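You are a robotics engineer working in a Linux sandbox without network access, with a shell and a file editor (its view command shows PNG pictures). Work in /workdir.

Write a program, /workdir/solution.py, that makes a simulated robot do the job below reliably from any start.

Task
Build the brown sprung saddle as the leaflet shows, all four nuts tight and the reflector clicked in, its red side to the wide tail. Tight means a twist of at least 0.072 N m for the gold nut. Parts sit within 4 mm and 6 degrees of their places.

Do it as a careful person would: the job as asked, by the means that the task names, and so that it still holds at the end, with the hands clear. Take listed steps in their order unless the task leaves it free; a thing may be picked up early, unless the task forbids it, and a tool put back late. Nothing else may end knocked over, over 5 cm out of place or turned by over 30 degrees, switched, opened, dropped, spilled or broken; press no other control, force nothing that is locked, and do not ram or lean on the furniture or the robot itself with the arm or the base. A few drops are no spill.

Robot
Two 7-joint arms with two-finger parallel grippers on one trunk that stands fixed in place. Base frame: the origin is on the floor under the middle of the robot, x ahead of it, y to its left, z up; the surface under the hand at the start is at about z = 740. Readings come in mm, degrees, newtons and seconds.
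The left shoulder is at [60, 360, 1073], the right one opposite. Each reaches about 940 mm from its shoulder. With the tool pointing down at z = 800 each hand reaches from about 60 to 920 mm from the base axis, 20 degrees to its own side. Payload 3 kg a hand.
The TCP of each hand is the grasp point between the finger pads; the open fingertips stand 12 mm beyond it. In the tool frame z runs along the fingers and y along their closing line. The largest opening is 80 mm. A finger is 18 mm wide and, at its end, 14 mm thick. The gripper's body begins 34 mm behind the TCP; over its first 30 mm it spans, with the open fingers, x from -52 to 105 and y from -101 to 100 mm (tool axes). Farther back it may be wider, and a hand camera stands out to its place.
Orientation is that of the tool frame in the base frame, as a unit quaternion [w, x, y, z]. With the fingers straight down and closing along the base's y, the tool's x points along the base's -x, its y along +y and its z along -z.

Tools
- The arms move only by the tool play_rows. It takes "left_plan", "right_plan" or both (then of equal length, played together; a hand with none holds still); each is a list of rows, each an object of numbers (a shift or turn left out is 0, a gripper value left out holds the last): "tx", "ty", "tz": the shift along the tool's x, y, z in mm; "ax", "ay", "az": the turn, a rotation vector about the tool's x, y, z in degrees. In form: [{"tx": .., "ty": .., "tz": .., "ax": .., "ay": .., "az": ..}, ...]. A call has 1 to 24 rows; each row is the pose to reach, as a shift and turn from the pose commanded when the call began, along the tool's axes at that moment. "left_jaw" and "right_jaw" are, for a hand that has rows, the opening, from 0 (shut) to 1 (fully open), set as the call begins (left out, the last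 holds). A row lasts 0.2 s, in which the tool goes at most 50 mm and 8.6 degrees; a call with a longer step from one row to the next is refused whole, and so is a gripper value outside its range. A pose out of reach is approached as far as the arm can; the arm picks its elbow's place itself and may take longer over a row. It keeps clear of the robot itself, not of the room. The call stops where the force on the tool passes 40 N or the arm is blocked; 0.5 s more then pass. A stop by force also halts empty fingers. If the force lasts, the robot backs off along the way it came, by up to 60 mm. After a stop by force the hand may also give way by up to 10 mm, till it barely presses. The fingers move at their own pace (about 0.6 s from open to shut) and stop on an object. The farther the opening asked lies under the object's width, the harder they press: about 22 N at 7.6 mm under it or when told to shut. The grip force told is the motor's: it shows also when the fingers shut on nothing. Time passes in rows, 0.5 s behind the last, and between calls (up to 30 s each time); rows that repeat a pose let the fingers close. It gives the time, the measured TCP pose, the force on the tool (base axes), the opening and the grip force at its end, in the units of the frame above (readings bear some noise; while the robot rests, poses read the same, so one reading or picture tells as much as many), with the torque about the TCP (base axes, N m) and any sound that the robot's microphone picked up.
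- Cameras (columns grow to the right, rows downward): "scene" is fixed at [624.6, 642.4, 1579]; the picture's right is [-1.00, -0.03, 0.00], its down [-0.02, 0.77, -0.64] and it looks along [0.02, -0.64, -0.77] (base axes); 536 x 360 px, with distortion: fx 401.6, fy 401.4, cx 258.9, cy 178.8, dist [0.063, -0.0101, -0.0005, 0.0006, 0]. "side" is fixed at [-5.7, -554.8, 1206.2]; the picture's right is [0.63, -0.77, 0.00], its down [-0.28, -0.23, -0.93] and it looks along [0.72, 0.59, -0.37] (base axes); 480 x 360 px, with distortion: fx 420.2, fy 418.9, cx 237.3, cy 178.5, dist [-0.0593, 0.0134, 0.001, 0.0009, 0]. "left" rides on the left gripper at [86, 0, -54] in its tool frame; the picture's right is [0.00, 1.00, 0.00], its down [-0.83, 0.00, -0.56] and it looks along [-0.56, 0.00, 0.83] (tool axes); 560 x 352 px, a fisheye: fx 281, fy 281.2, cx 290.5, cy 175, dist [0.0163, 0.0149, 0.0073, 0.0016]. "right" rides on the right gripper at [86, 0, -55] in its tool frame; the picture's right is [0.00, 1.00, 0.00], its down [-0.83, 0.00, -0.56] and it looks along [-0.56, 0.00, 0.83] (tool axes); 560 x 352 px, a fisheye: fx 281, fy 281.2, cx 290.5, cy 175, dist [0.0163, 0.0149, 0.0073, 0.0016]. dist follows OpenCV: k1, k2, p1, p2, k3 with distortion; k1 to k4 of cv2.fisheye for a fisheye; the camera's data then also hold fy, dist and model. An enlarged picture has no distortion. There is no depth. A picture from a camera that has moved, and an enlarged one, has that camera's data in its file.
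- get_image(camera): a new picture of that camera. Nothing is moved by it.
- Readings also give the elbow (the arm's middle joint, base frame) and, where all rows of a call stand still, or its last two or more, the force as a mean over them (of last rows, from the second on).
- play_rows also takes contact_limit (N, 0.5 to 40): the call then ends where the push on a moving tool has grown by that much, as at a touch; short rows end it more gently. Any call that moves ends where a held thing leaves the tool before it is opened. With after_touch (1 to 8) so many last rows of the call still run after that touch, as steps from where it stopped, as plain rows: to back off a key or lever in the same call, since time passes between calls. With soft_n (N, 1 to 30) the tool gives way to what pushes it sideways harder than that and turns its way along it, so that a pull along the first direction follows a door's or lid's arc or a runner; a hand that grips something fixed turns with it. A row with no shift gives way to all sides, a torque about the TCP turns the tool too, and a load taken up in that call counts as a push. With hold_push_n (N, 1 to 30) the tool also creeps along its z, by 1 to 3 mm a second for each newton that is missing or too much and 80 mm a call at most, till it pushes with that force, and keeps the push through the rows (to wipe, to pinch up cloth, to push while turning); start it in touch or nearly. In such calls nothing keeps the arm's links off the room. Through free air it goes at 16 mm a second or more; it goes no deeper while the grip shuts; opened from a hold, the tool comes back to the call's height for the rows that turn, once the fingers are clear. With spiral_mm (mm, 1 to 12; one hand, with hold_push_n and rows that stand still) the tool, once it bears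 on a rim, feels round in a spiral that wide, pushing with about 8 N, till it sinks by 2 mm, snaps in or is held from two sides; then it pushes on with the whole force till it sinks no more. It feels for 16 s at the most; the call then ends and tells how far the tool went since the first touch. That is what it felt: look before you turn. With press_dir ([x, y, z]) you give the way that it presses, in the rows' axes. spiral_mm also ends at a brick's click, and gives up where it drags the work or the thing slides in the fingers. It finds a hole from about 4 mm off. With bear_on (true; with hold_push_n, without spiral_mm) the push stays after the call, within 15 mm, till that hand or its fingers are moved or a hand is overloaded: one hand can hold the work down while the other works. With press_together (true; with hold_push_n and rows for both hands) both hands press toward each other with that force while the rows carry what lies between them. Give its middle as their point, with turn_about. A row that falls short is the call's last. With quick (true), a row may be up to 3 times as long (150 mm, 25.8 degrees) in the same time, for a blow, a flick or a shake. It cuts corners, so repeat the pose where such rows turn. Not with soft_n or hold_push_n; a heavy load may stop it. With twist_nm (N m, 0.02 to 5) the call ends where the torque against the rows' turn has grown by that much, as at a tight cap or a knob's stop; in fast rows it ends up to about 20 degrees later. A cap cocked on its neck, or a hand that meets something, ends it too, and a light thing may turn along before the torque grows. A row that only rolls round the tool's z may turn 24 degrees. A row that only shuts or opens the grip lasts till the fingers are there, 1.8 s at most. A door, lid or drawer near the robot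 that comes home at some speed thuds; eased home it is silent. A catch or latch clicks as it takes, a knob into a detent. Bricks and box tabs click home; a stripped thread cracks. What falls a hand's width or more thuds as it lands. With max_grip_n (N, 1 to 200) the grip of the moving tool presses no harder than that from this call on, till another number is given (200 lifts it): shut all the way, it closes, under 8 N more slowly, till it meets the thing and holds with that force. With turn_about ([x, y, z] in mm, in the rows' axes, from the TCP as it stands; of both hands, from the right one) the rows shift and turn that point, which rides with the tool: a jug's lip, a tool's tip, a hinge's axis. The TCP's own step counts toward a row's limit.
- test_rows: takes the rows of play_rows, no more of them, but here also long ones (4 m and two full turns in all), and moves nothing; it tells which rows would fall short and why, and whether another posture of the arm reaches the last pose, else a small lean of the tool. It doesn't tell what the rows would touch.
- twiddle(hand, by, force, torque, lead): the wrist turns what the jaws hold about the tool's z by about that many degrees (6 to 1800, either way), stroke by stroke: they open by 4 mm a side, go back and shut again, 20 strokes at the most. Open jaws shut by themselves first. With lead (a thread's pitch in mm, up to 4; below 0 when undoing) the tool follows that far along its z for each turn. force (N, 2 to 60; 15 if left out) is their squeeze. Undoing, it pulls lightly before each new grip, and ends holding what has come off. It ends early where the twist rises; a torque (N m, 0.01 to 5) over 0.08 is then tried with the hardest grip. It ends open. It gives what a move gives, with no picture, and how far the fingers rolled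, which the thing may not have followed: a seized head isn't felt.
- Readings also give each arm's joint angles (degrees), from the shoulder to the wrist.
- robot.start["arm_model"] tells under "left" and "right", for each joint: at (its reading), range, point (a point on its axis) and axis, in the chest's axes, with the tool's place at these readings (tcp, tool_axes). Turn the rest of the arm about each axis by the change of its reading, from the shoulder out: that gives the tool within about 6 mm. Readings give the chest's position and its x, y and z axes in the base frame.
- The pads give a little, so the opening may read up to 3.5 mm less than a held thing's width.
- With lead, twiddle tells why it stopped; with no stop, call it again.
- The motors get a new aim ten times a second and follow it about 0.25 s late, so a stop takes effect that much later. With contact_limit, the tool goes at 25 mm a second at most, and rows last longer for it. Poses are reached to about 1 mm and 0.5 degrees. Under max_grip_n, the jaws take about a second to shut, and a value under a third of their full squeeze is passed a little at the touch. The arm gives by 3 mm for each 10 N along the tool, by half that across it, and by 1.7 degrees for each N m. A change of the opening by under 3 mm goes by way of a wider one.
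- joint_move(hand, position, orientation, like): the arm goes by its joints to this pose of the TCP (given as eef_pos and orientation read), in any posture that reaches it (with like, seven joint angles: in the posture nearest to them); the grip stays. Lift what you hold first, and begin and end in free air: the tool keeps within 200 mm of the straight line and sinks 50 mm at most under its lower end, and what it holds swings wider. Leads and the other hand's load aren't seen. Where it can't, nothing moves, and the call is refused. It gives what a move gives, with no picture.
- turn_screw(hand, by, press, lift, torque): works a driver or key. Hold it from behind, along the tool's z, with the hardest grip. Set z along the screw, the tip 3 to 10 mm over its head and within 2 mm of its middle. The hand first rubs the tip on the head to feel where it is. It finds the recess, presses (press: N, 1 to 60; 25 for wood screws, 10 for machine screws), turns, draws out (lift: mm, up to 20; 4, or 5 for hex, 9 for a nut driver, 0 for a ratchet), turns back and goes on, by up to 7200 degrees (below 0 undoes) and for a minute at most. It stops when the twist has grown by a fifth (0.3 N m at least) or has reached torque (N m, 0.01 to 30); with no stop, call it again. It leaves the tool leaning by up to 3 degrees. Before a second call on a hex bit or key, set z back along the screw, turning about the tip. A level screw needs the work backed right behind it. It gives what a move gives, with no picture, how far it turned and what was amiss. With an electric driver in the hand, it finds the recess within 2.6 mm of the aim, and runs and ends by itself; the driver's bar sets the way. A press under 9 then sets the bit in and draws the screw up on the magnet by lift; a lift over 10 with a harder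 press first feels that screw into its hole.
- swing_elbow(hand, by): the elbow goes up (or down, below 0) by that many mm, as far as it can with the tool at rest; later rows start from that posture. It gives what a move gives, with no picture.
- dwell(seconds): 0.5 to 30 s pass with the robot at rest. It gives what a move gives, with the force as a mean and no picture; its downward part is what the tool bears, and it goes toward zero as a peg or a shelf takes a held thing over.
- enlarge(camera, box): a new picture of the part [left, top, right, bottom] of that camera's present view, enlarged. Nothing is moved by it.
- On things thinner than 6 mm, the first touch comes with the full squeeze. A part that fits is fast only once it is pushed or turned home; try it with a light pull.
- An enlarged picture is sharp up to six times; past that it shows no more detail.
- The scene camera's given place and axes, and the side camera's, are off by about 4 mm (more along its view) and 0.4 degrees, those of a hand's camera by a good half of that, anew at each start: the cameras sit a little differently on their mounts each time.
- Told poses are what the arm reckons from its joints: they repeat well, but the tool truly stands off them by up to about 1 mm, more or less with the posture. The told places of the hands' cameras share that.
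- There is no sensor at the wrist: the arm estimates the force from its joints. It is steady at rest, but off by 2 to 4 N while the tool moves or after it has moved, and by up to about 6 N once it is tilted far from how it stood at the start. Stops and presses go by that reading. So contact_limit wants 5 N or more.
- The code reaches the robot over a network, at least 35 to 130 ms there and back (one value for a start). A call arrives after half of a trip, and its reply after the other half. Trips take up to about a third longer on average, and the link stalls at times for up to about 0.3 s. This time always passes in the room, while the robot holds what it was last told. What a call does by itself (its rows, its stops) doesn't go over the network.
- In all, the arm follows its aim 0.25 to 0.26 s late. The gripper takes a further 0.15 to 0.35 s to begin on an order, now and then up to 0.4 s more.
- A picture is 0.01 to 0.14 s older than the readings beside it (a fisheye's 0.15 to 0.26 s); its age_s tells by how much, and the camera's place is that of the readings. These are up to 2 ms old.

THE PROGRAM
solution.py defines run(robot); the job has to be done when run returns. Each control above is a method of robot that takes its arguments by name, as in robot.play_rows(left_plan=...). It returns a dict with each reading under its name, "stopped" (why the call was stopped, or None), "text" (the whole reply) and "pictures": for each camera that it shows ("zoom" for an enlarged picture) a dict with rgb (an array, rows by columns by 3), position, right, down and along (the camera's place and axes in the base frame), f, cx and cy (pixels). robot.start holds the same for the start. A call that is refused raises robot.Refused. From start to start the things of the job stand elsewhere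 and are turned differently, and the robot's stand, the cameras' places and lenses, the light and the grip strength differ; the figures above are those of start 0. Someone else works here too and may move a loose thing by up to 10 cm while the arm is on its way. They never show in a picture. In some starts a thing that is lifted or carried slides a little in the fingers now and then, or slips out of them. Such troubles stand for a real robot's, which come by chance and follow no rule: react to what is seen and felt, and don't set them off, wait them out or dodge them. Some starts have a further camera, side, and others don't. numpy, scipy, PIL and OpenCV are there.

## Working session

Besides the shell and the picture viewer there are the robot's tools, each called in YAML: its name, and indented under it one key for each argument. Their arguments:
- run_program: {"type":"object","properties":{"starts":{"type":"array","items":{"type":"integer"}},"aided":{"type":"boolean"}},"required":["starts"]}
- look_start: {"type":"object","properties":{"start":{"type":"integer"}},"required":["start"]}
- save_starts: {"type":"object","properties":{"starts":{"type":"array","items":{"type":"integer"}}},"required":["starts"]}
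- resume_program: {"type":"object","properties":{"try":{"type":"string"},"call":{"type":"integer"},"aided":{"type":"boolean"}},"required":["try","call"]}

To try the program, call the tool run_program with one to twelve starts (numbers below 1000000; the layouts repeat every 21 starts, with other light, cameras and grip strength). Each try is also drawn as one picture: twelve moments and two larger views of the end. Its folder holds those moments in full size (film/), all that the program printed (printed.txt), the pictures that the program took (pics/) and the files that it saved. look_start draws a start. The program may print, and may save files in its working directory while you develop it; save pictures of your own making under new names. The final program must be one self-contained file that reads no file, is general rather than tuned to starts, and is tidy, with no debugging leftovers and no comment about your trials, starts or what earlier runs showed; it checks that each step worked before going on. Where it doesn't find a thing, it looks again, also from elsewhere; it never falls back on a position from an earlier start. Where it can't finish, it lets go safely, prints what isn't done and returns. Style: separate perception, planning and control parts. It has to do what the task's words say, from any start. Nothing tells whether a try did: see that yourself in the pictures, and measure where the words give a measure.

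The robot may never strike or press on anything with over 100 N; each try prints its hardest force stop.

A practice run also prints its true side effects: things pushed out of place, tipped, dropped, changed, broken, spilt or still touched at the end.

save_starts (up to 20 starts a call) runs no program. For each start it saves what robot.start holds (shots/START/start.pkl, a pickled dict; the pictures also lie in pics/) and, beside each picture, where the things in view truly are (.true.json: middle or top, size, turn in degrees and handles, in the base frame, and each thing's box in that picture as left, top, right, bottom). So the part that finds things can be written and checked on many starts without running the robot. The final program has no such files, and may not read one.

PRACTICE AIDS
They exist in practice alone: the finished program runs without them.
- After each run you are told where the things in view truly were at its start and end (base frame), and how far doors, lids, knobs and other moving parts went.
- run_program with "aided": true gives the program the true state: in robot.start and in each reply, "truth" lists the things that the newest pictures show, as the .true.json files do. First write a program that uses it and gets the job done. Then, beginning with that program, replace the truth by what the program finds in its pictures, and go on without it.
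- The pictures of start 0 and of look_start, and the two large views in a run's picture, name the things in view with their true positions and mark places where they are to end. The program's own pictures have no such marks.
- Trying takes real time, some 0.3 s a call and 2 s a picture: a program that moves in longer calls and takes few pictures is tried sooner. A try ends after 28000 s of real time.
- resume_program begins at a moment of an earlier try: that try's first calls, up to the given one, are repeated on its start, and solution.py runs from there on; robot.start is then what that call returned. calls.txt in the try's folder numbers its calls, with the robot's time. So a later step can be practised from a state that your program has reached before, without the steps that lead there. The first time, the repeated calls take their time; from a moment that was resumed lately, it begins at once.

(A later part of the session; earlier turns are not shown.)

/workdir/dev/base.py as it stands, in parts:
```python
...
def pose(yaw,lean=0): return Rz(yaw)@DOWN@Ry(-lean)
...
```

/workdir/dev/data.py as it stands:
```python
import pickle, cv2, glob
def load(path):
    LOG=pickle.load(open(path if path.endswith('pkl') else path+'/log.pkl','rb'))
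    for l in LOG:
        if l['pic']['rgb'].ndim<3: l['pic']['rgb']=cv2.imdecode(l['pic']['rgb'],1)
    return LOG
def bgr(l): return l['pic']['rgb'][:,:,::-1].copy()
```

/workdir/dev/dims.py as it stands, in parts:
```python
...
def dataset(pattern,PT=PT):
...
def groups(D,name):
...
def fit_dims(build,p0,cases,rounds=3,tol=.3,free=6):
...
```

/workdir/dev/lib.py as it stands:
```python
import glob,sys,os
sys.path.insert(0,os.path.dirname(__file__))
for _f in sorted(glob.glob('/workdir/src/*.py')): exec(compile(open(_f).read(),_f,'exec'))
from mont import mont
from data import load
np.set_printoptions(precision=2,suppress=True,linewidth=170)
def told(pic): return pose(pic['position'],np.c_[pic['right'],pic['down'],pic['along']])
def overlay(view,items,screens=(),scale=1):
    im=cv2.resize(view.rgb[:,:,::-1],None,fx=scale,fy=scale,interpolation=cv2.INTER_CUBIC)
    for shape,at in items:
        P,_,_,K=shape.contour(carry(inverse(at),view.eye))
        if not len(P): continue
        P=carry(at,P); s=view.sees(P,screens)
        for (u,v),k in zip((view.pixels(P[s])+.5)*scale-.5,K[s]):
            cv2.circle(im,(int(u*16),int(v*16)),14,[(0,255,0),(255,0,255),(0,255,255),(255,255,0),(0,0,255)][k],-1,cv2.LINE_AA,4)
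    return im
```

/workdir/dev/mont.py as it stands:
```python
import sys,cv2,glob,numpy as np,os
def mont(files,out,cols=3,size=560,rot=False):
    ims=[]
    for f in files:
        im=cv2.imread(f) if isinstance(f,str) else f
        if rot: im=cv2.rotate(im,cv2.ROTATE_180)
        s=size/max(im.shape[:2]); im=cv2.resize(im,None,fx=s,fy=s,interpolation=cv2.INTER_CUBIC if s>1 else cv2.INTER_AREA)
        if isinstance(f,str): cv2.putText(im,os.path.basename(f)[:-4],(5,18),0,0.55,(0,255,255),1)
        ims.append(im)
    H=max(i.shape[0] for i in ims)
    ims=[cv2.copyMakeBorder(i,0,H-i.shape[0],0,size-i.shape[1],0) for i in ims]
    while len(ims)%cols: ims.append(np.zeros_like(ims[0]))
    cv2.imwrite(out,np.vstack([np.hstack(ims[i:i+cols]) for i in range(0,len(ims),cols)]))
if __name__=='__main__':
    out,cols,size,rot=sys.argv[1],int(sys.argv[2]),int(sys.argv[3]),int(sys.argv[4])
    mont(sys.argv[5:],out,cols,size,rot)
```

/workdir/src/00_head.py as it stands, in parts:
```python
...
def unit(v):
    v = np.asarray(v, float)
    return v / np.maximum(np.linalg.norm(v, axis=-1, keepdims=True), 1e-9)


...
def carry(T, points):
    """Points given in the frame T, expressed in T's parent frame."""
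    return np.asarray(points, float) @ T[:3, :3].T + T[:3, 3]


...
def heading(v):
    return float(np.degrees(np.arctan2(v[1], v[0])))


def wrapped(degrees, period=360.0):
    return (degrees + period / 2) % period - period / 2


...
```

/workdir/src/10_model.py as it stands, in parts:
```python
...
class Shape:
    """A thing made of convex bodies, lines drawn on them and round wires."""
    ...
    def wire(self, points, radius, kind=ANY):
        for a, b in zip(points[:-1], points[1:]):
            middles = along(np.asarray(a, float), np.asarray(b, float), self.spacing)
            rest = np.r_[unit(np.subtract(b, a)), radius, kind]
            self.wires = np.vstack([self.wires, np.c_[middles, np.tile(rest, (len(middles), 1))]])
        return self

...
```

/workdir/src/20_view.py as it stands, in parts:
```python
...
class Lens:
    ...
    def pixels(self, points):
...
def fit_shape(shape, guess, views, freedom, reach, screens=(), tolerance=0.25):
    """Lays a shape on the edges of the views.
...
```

View /workdir/view/a.png

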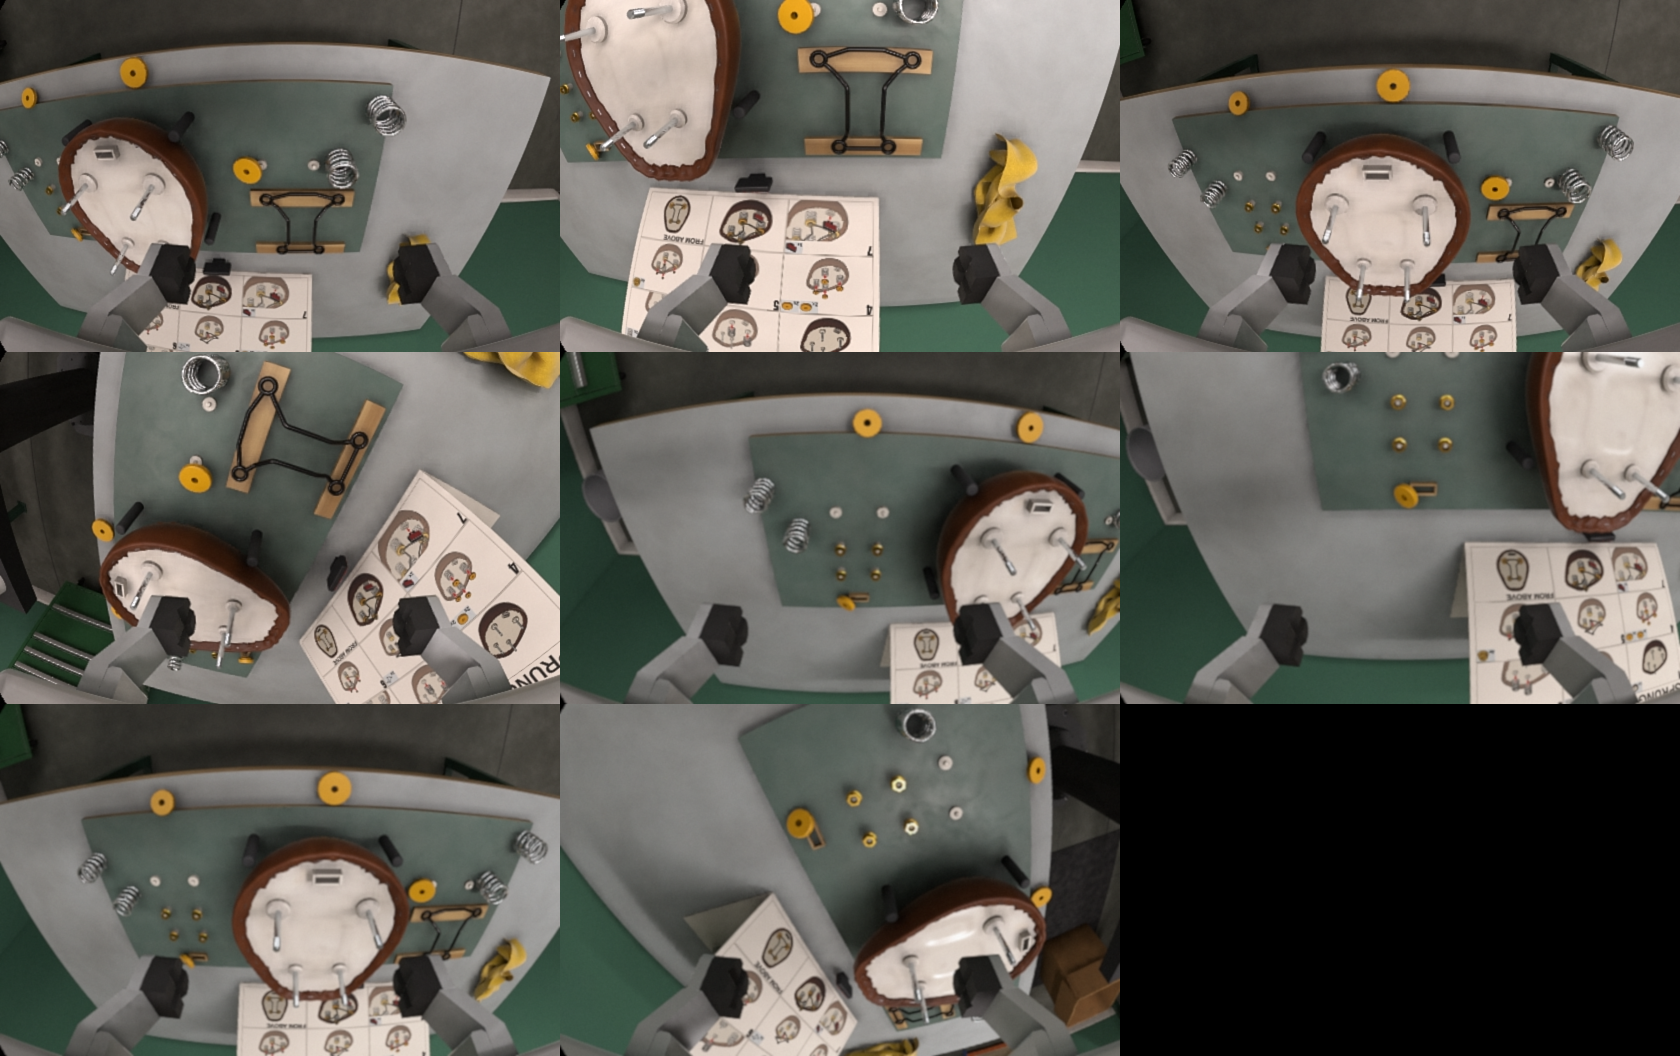

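View /workdir/view/b.png

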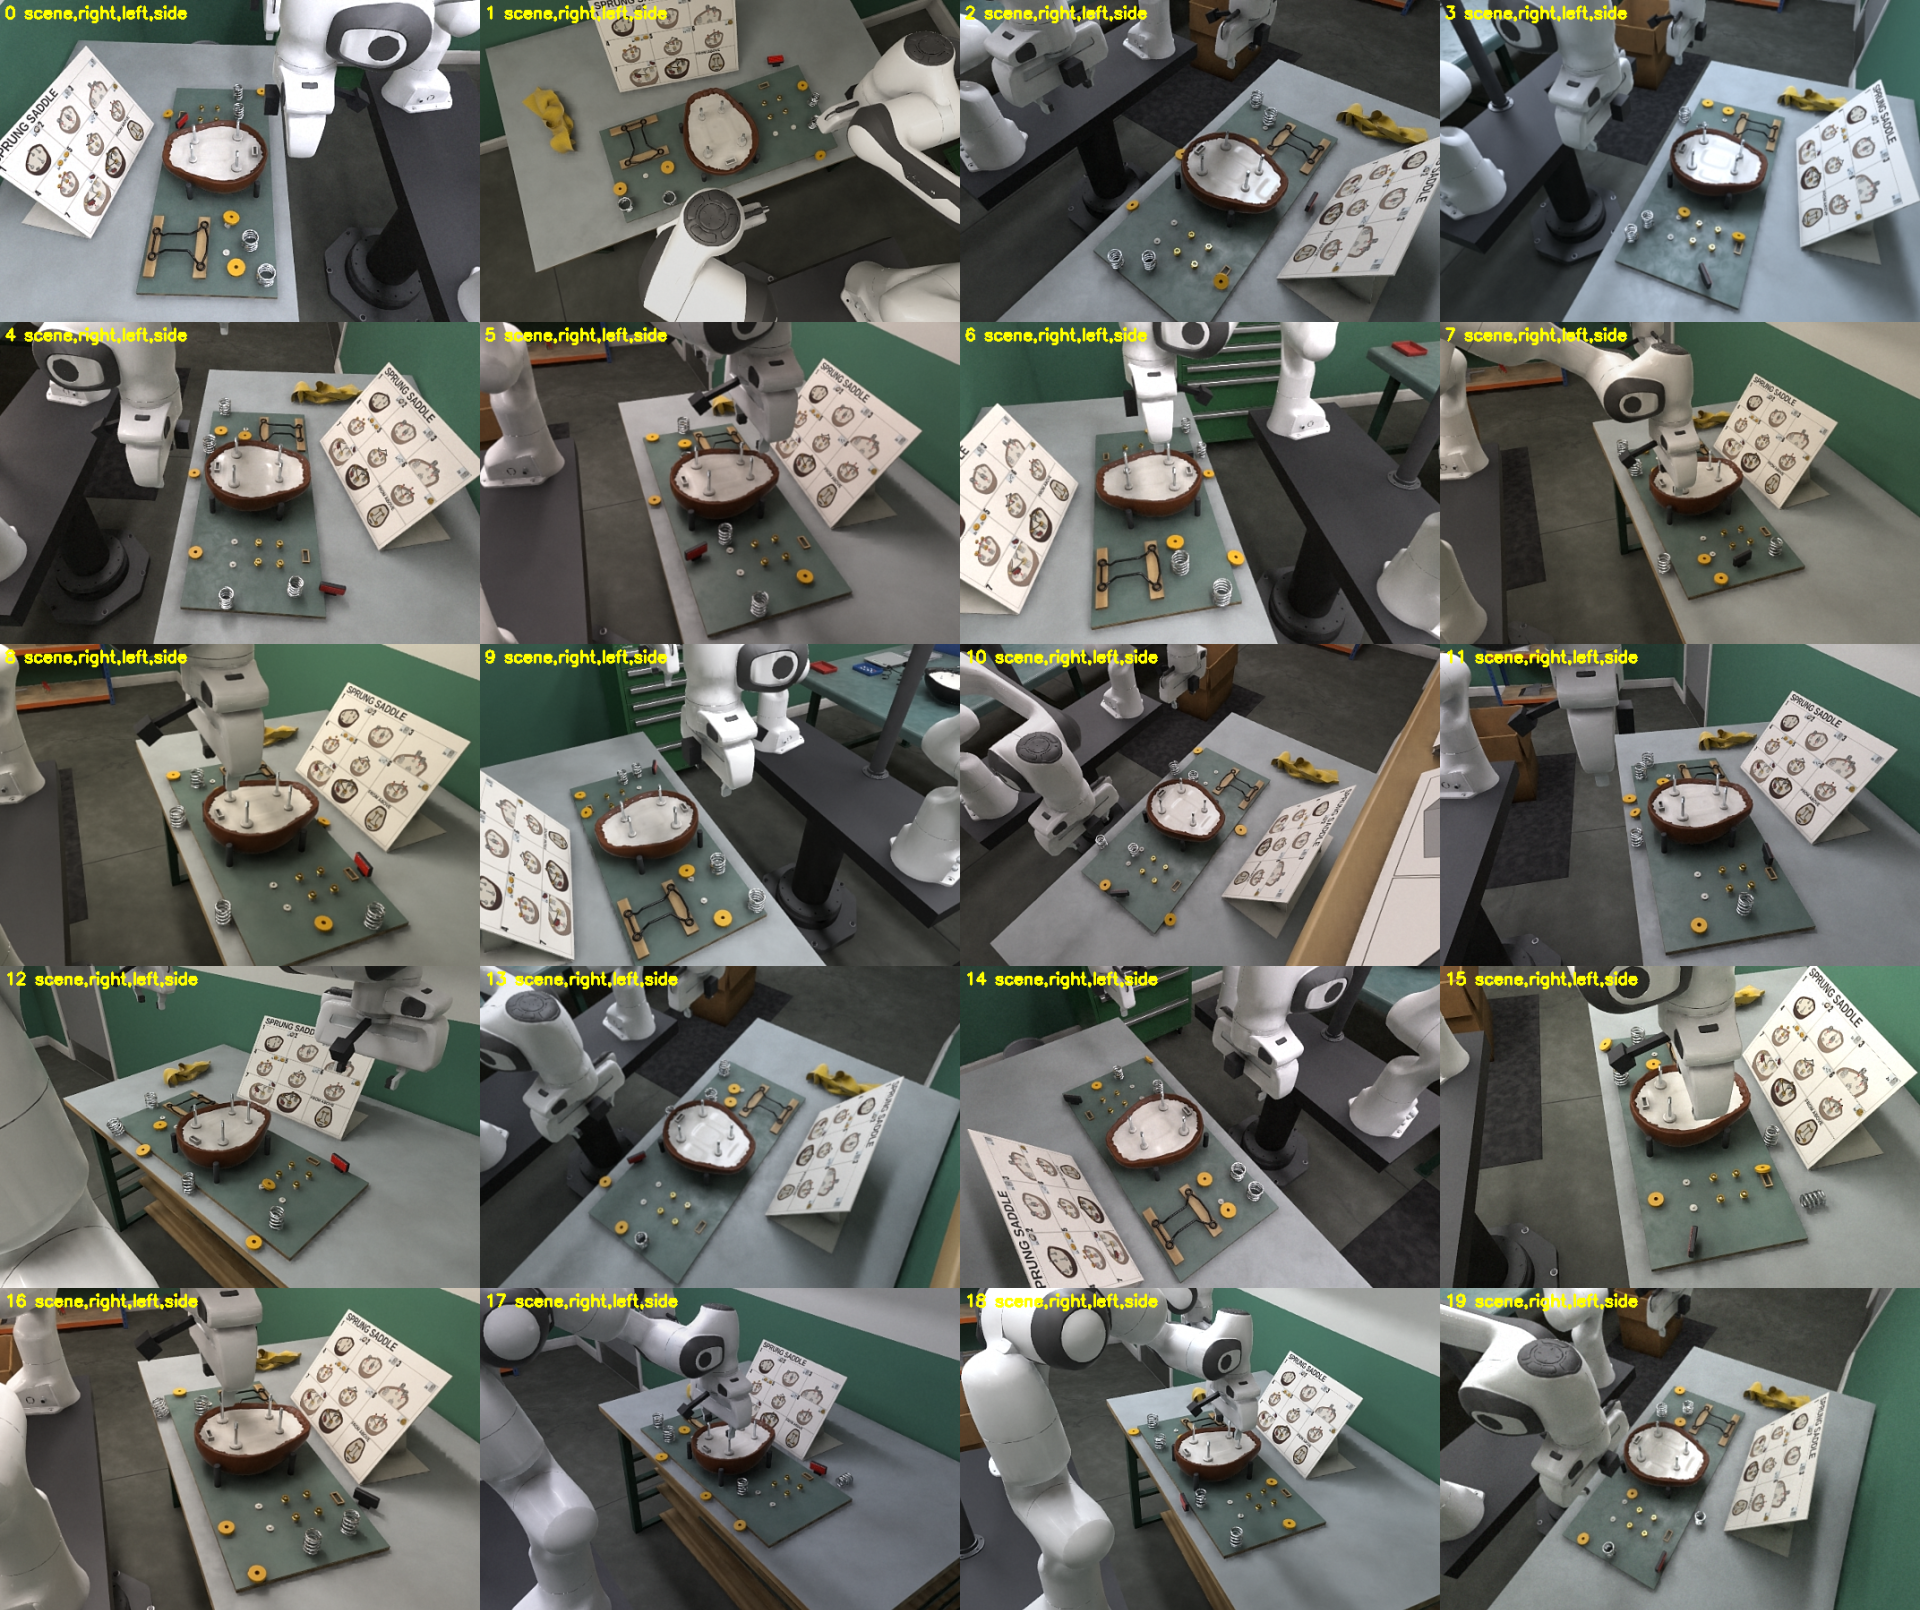

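```bash
cd /workdir && cat > /tmp/v.py <<'E'
import sys; sys.path.insert(0,'dev')
from lib import *
ims=[]
for s in (1,2,15):
    L=load(f'runs/007_start{s}/log.pkl')
    ims+=[l['pic']['rgb'][110:450,110:450,::-1].copy() for l in L if 'coil' in l['tag']][1:7:1]
mont(ims[:15],'view/a.png',5,340)
E
python3 /tmp/v.py; ls view
```

```text
a.png
all_left.png
all_right.png
all_scene.png
b.png
c.png
rail.png
refl.png
saddle.png
```

View /workdir/view/a.png

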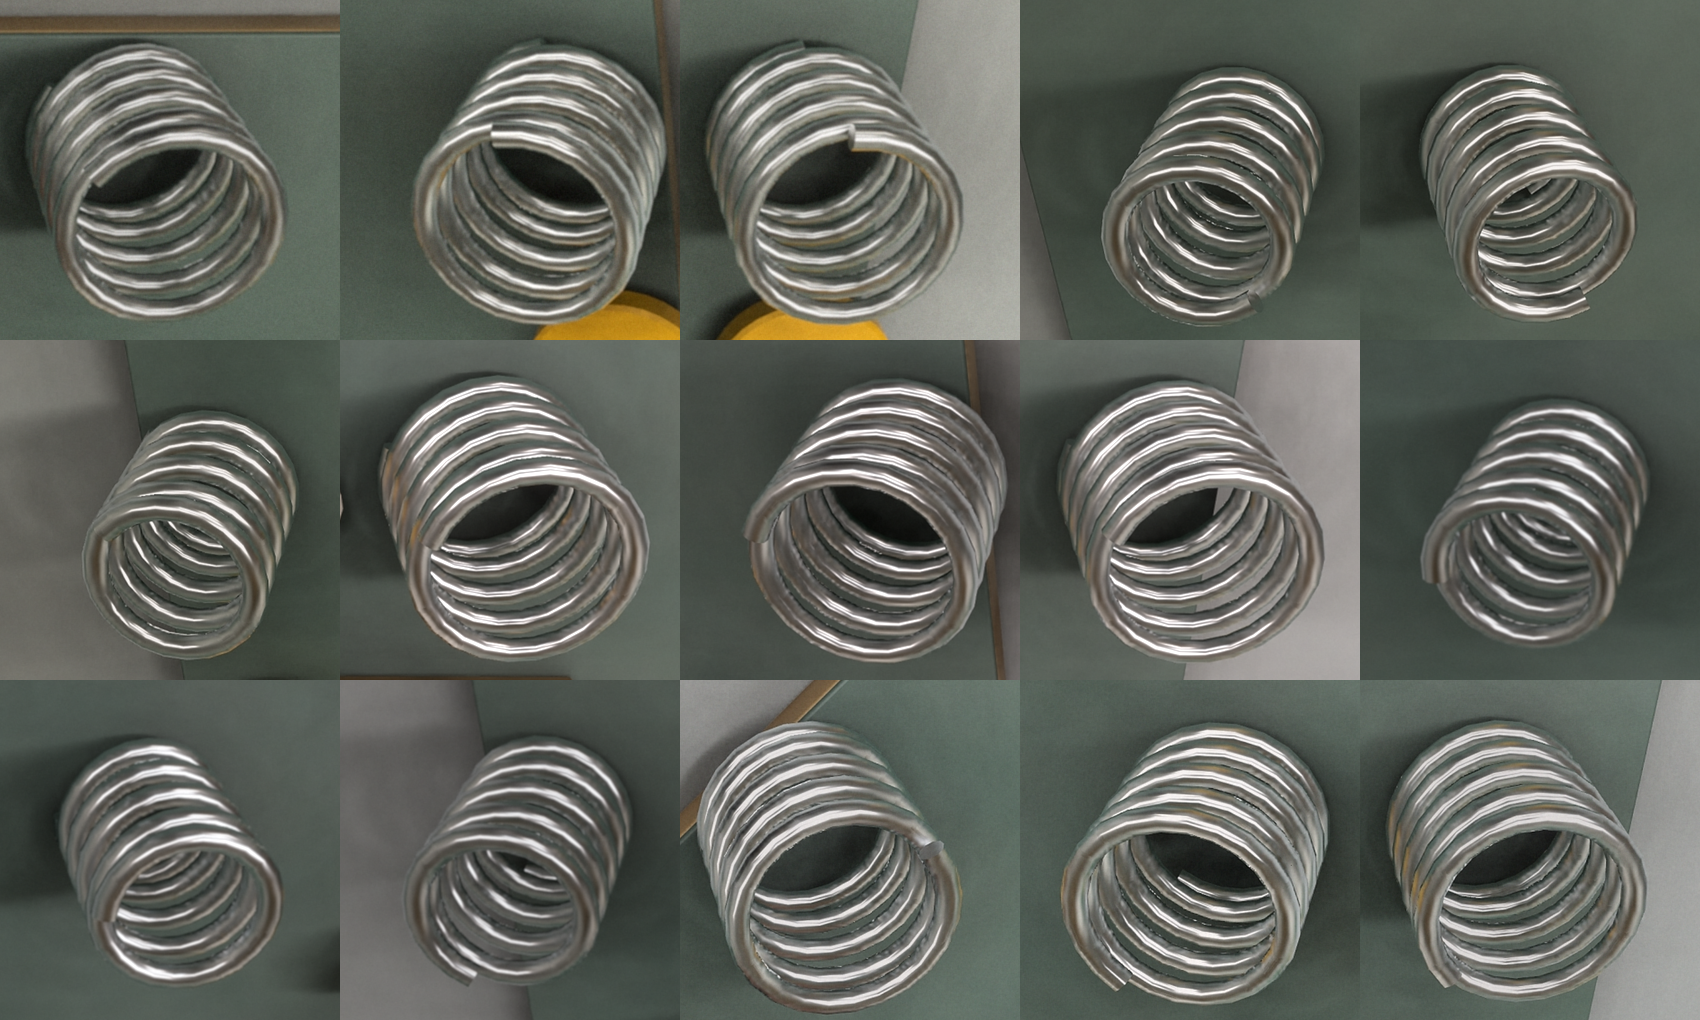

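```bash
cd /workdir && cat > dev/spr.py <<'E'
import sys; sys.path.insert(0,'dev')
from dims import *
import pickle,time
D=dataset('runs/007*')
from scipy.optimize import minimize
def helix(R,turns,top,n=120):
    t=np.linspace(0,1,n+1); a=2*np.pi*turns*t
    return np.c_[R*np.cos(a),R*np.sin(a),top*(2*t-1)]
ims=[]
for name,R in (('wide',19.5),('slim',15)):
  for ls,t in groups(D,name)[:4]:
    V=[l['view'] for l in ls]; c=np.array(t['centre'])
    rid=[]
    for v in V:
        s=v.f[0]/np.linalg.norm(v.eye-c); g=np.log(v.rgb.mean(2)+15).astype(np.float32)
        rid.append(cv2.GaussianBlur(g,(0,0),.8*s)-cv2.GaussianBlur(g,(0,0),2*s))
    def score(p,turns):
        P=carry(pose(c+p[:3],(0,0,p[3])),helix(R,turns,21,300))
        return -np.mean([cv2.remap(r,v.pixels(P)[None].astype(np.float32),None,cv2.INTER_LINEAR).mean() for r,v in zip(rid,V)])
    o=[]
    for turns in (5,-5,4.5,5.5):
        b=min((minimize(score,[0,0,0,ph],args=(turns,),method='Nelder-Mead',options=dict(initial_simplex=np.vstack([np.zeros(4),np.diag([1,1,1,20])])+[0,0,0,ph],xatol=.1,fatol=1e-4)) for ph in range(0,360,90)),key=lambda r:r.fun)
        o.append((turns,round(b.fun,3),b.x[:3],round(wrapped(b.x[3]-t['yaw']))))
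    print(name,t['tilt'],*o)
    if len(ims)<4:
        b=min(o,key=lambda x:x[1]); im=V[0].rgb[:,:,::-1].copy()
        for u in V[0].pixels(carry(pose(c+b[2],(0,0,b[3]+t['yaw'])),helix(R,b[0],21,300))): cv2.circle(im,tuple(np.int32(u)),1,(0,0,255),-1)
        ims.append(im[110:450,110:450])
mont(ims,'view/a.png',4,450)
E
python3 dev/spr.py | tail -8
```

```text
wide 0 (5, np.float64(-0.046), array([-0.21, -0.31, -4.01]), 12) (-5, np.float64(-0.045), array([-1.02,  0.37, -1.37]), -171) (4.5, np.float64(-0.069), array([ 1.12,  0.04, -0.47]), 164) (5.5, np.float64(-0.052), array([ 0.61, -0.24,  0.56]), 173)
wide 0 (5, np.float64(-0.046), array([ 1.59, -0.51, -3.01]), 108) (-5, np.float64(-0.048), array([ 0.85, -0.58, -1.4 ]), -47) (4.5, np.float64(-0.074), array([0.8 , 0.27, 0.15]), 179) (5.5, np.float64(-0.053), array([ 1.08, -0.15, -1.1 ]), 177)
wide 0 (5, np.float64(-0.046), array([ 1.11, -1.73, -3.75]), 133) (-5, np.float64(-0.044), array([ 1.33, -1.68, -3.7 ]), -58) (4.5, np.float64(-0.07), array([ 1.25, -1.6 , -3.17]), 87) (5.5, np.float64(-0.053), array([ 1.23, -1.8 , -3.08]), 121)
wide 0 (5, np.float64(-0.042), array([0.19, 0.47, 2.27]), -87) (-5, np.float64(-0.044), array([0.88, 0.37, 0.72]), 179) (4.5, np.float64(-0.077), array([ 1.51,  0.54, -1.77]), 80) (5.5, np.float64(-0.057), array([ 1.17,  0.42, -0.8 ]), 80)
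slim 0 (5, np.float64(-0.047), array([ 1.41,  1.16, -0.44]), 27) (-5, np.float64(-0.044), array([ 1.56,  1.87, -1.08]), -91) (4.5, np.float64(-0.083), array([ 1.78,  1.26, -2.58]), 22) (5.5, np.float64(-0.05), array([ 2.19,  1.19, -3.17]), 16)
slim 0 (5, np.float64(-0.043), array([1.07, 0.92, 0.6 ]), -5) (-5, np.float64(-0.038), array([0.78, 1.28, 4.02]), 148) (4.5, np.float64(-0.079), array([0.91, 0.7 , 3.03]), -161) (5.5, np.float64(-0.047), array([1.17, 0.56, 1.77]), -158)
slim 0 (5, np.float64(-0.04), array([2.5 , 0.3 , 1.27]), -14) (-5, np.float64(-0.039), array([ 3.12,  0.91, -0.7 ]), -112) (4.5, np.float64(-0.074), array([2.33, 0.35, 1.79]), 130) (5.5, np.float64(-0.046), array([ 2.96,  0.83, -0.18]), 133)
slim 90 (5, np.float64(-0.01), array([ 1.98,  0.44, -6.05]), 68) (-5, np.float64(-0.013), array([ 8.32, -1.63, -7.34]), 74) (4.5, np.float64(-0.019), array([-0.55,  0.38, -0.97]), 140) (5.5, np.float64(-0.015), array([ 1.25, -0.55, -4.16]), 64)
```

View /workdir/view/a.png

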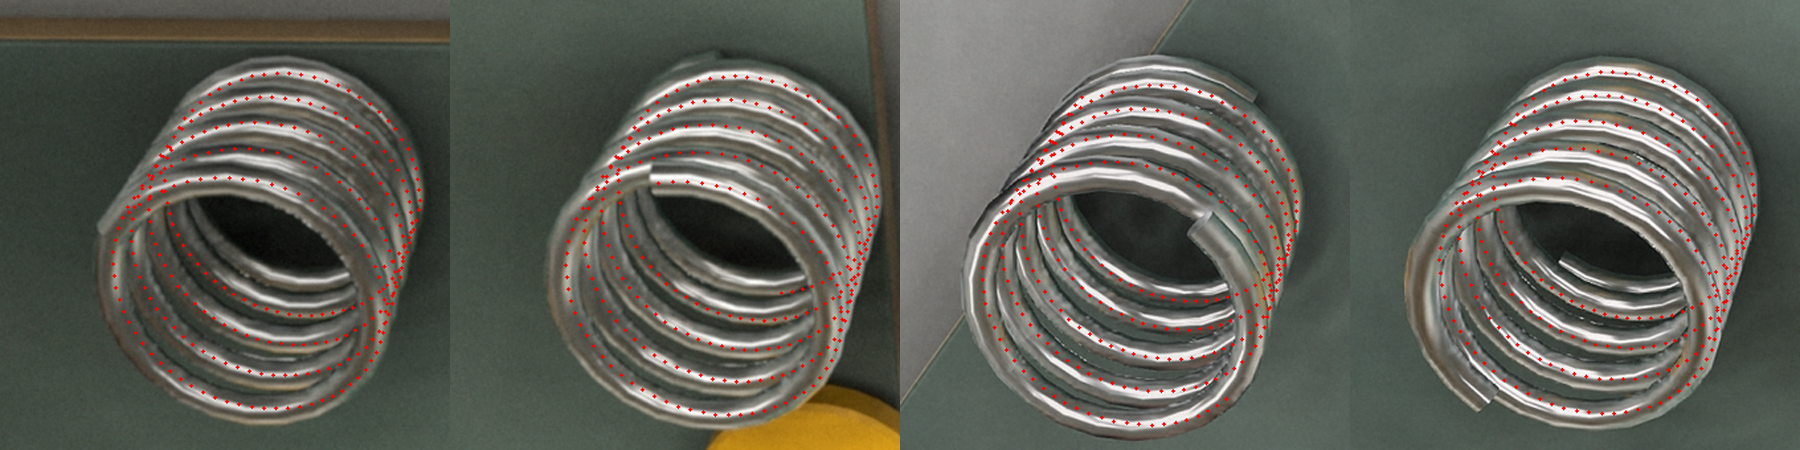

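```bash
cd /workdir && cat > dev/spr.py <<'E'
import sys; sys.path.insert(0,'dev')
from dims import *
import pickle,time
D=dataset('runs/007*')
def helix(R,pitch,top,N,n=104):
    t=np.linspace(-N/2,N/2,n+1); a=2*np.pi*t
    return np.c_[R*np.cos(a),R*np.sin(a),np.clip(pitch*t,-top,top)]
def spring(R,r,pitch,top,N=5.2): return Shape(2.5).wire(helix(R,pitch,top,N),r,ANY)
ims=[]
for name,R in (('wide',19.3),('slim',15)):
  cases=[];TT=[]
  p0=[R,2.1,9.3,20.8]
  for ls,t in groups(D,name):
    if t['tilt']: continue
    V=[l['view'] for l in ls]; c=np.array(t['centre']); t0=time.time()
    rs=[fit_shape(spring(*p0),pose(c,(0,0,t['yaw']+ph)),V,[1.5,1.5,1,.3,.3,20],4) for ph in range(0,360,45)]
    r=max(rs,key=lambda r:r.support)
    print(name,[round(r.support,2) for r in rs],r.at[:3,3]-c,round(wrapped(heading(r.at[:3,0])-t['yaw'])),round(time.time()-t0,1))
    cases.append((V,r.at)); TT.append(t)
  p,ats=fit_dims(spring,p0,cases,3,tol=.4)
  for (V,_),a in list(zip(cases,ats))[:4]: ims.append(overlay(V[0],[(spring(*p),a)],scale=1.5)[165:675,165:675])
mont(ims,'view/a.png',4,450)
E
python3 dev/spr.py | tail -18
```

```text
runs/007_start2 right [-3.12 -0.2   4.81] [ 0.17  0.09 -0.11]
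wide [0.52, 0.48, 0.51, 0.52, 0.53, 0.54, 0.53, 0.51] [ 0.34 -0.49 -0.65] -132 0.5
wide [0.51, 0.52, 0.48, 0.52, 0.49, 0.5, 0.52, 0.53] [ 0.9  -0.71  0.3 ] -39 0.6
wide [0.55, 0.56, 0.53, 0.59, 0.57, 0.57, 0.59, 0.56] [ 0.53 -1.55 -1.51] 149 0.5
wide [0.51, 0.55, 0.56, 0.57, 0.57, 0.57, 0.58, 0.56] [0.58 0.69 0.08] -101 0.5
wide [0.54, 0.56, 0.57, 0.55, 0.52, 0.54, 0.58, 0.56] [ 0.85 -0.05 -0.84] -82 0.6
wide [0.52, 0.53, 0.54, 0.55, 0.55, 0.53, 0.56, 0.54] [ 1.48 -0.56  0.17] -89 0.7
dims [19.27  2.1   9.32 20.79] rms 0.188
dims [19.25  2.1   9.34 20.81] rms 0.186
dims [19.23  2.09  9.35 20.84] rms 0.185
slim [0.55, 0.54, 0.55, 0.57, 0.54, 0.55, 0.56, 0.56] [ 0.9   1.34 -0.09] 137 0.7
slim [0.53, 0.51, 0.51, 0.53, 0.54, 0.55, 0.54, 0.53] [1.   0.76 0.58] -148 0.7
slim [0.5, 0.5, 0.51, 0.51, 0.52, 0.51, 0.51, 0.51] [1.42 0.65 0.24] -175 0.6
slim [0.47, 0.47, 0.48, 0.49, 0.52, 0.5, 0.5, 0.49] [ 1.01 -0.51  0.16] -175 0.6
slim [0.47, 0.47, 0.46, 0.49, 0.5, 0.48, 0.47, 0.47] [-0.    0.06  0.4 ] -177 0.6
dims [14.98  2.09  9.33 20.8 ] rms 0.186
dims [14.96  2.08  9.35 20.8 ] rms 0.185
dims [14.94  2.08  9.37 20.8 ] rms 0.185
```

View /workdir/view/a.png

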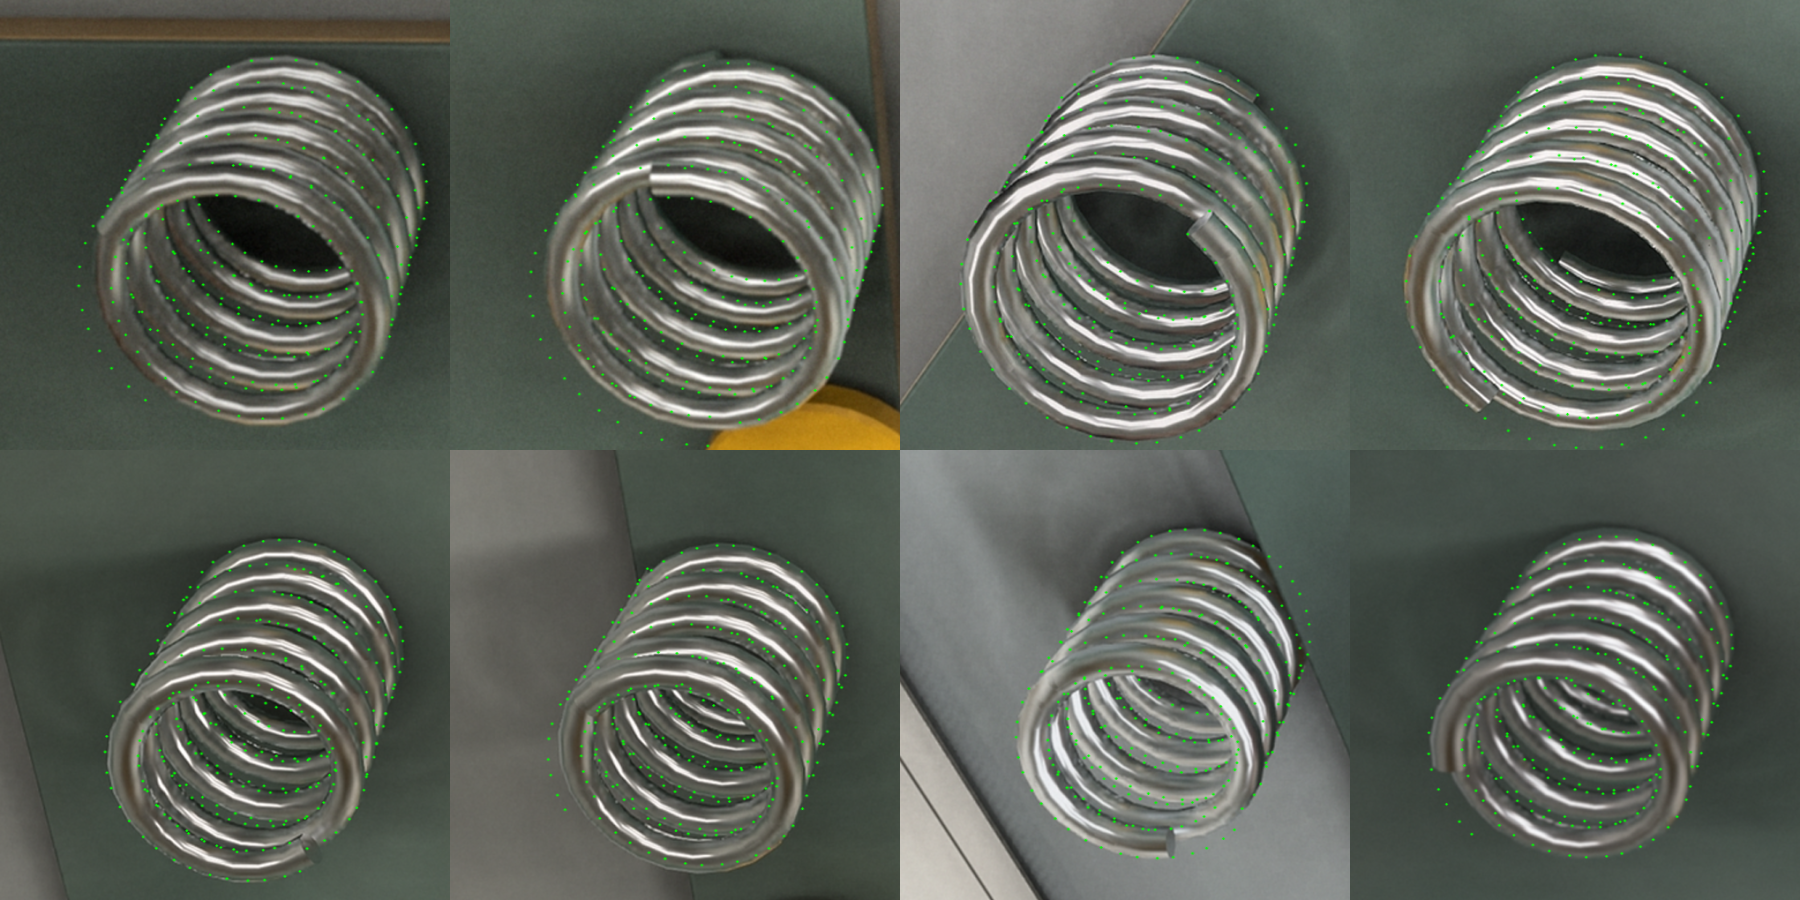

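```bash
cd /workdir && cat > /tmp/v.py <<'E'
import sys; sys.path.insert(0,'dev')
from lib import *
L=load(f'runs/007_start15/log.pkl')
ims=[l['pic']['rgb'][80:480,80:480,::-1].copy() for l in L if 'slim' in l['tag']][2:]
for r in ('006','008'):
    L=load(f'runs/{r}_start5/log.pkl'); print([l['tag'] for l in L])
L=load(f'runs/006_start5/log.pkl')
ims+=[l['pic']['rgb'][:,:,::-1].copy() for l in L][:4]
mont(ims,'view/a.png',3,600)
E
python3 /tmp/v.py
```

```text
['all', 'rail', 'rail', 'rail', 'rail']
['fingers', 'small#0', 'small#1']
```

View /workdir/view/a.png

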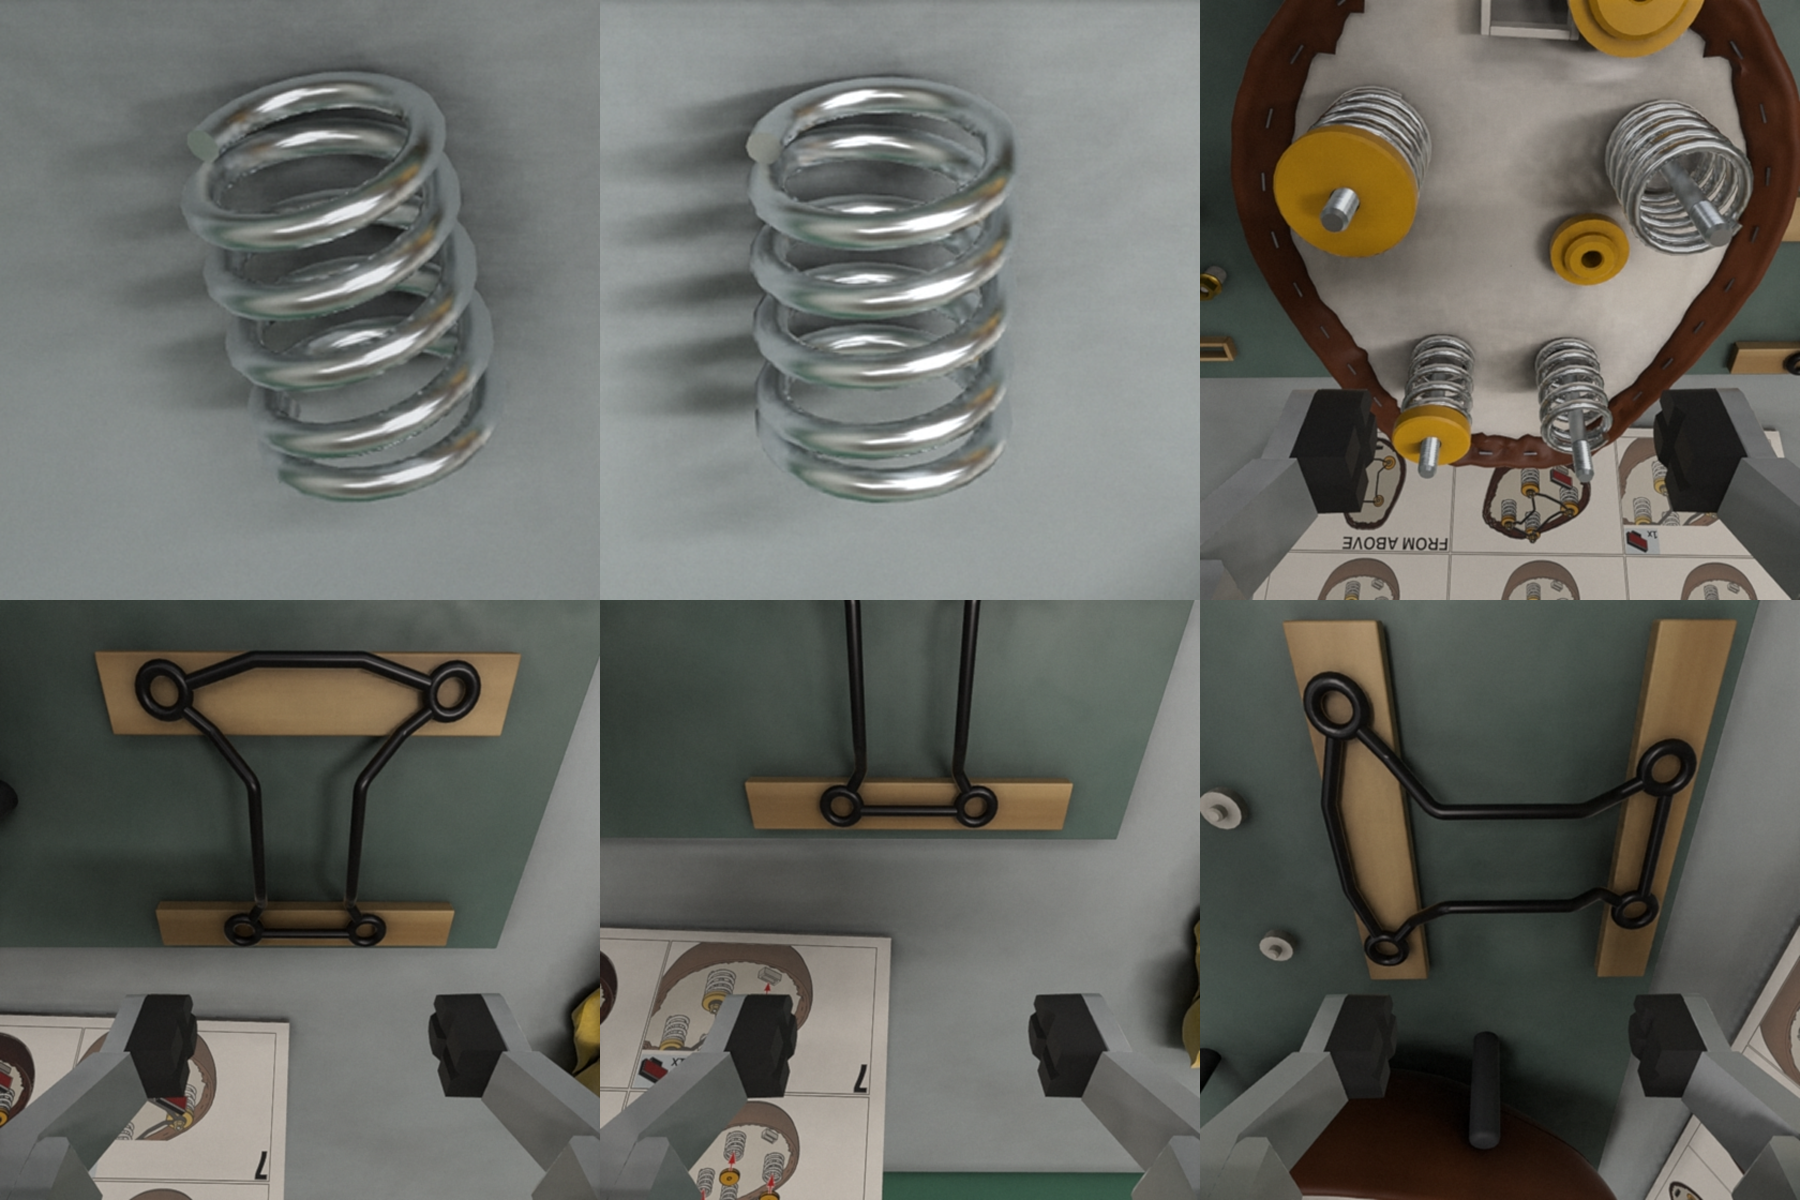

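```bash
cd /workdir && cat > dev/spr.py <<'E'
import sys; sys.path.insert(0,'dev')
from dims import *
import pickle,time
D=dataset('runs/007*')
from scipy.optimize import minimize
def helix(R,knee,zk,top,n=200):
    t=np.linspace(-2.5,2.5,n+1); a=2*np.pi*t
    return np.c_[R*np.cos(a),R*np.sin(a),np.interp(t,[-2.5,-knee,knee,2.5],[-top,-zk,zk,top])]
def NM(f,x,s): return minimize(f,x,method='Nelder-Mead',options=dict(initial_simplex=np.vstack([np.zeros(len(x)),np.diag(s)])+x,xatol=.05,fatol=1e-5))
ims=[]
for name,R in (('wide',19.2),('slim',14.8)):
  C=[]
  for ls,t in groups(D,name):
    if t['tilt']: continue
    V=[l['view'] for l in ls]; c=np.array(t['centre']); rid=[]
    for v in V:
        s=v.f[0]/np.linalg.norm(v.eye-c); g=np.log(v.rgb.mean(2)+15).astype(np.float32)
        rid.append(cv2.GaussianBlur(g,(0,0),.8*s)-cv2.GaussianBlur(g,(0,0),2*s))
    C.append((V,rid,c,t))
  def pts(p,d,v,c):
    P=carry(pose(c+p[:3],(0,0,p[3])),helix(*d[:4])); T=unit(np.gradient(P,axis=0)); h=unit(unit(v.eye-P)+UP); h=h-T*(h*T).sum(1,keepdims=True)
    return P+d[4]*h
  def score(p,d,k):
    V,rid,c,t=k
    return -np.mean([cv2.remap(r,v.pixels(pts(p,d,v,c))[None].astype(np.float32),None,cv2.INTER_LINEAR).mean() for r,v in zip(rid,V)])
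  d=np.array([R,2,18.6,20.7,2.2])
  ps=[min((NM(lambda p:score(p,d,k),np.array([0,0,0,ph]),[1,1,1,20]) for ph in range(0,360,60)),key=lambda r:r.fun).x for k in C]
  for it in range(3):
    r=NM(lambda e:np.mean([score(p,np.r_[e,2.2],k) for p,k in zip(ps,C)]),d[:4],[.3,.1,.3,.3]); d[:4]=r.x; print(d,r.fun)
    ps=[NM(lambda p:score(p,d,k),p,[.5,.5,.5,10]).x for p,k in zip(ps,C)]
  for p,k in zip(ps,C):
    print(name,p[:3],round(wrapped(p[3]-k[3]['yaw'])),round(score(p,d,k),3))
  for p,k in list(zip(ps,C))[:4]:
    im=k[0][0].rgb[:,:,::-1].copy()
    for u in k[0][0].pixels(pts(p,d,k[0][0],k[2])): cv2.circle(im,tuple(np.int32(u)),1,(0,0,255),-1)
    ims.append(im[110:450,110:450])
mont(ims,'view/a.png',4,450)
E
python3 dev/spr.py | tail -17
```

```text
[18.81  1.73 18.45 22.24  2.2 ] -0.1111283227801323
[18.77  1.74 18.6  22.28  2.2 ] -0.11357351392507553
[18.75  1.75 18.68 22.26  2.2 ] -0.11394066363573074
wide [ 0.25  0.32 -2.19] -173 -0.112
wide [-0.    0.59 -1.83] -172 -0.107
wide [ 0.54 -1.   -1.92] -161 -0.125
wide [ 0.93  0.48 -1.64] -153 -0.105
wide [ 0.3   0.81 -2.82] 161 -0.128
wide [ 0.05  0.64 -1.68] -166 -0.107
[14.64  1.99 20.57 20.49  2.2 ] -0.09486548602581024
[14.58  1.91 20.08 20.95  2.2 ] -0.09921418130397797
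[14.55  1.92 20.14 20.99  2.2 ] -0.0995219498872757
slim [ 1.3   1.23 -1.71] -177 -0.111
slim [ 1.15  0.53 -1.72] -179 -0.094
slim [ 2.3   0.09 -1.13] -178 -0.074
slim [ 0.76  0.07 -1.83] 168 -0.115
slim [ 0.86  0.22 -1.35] -178 -0.104
```

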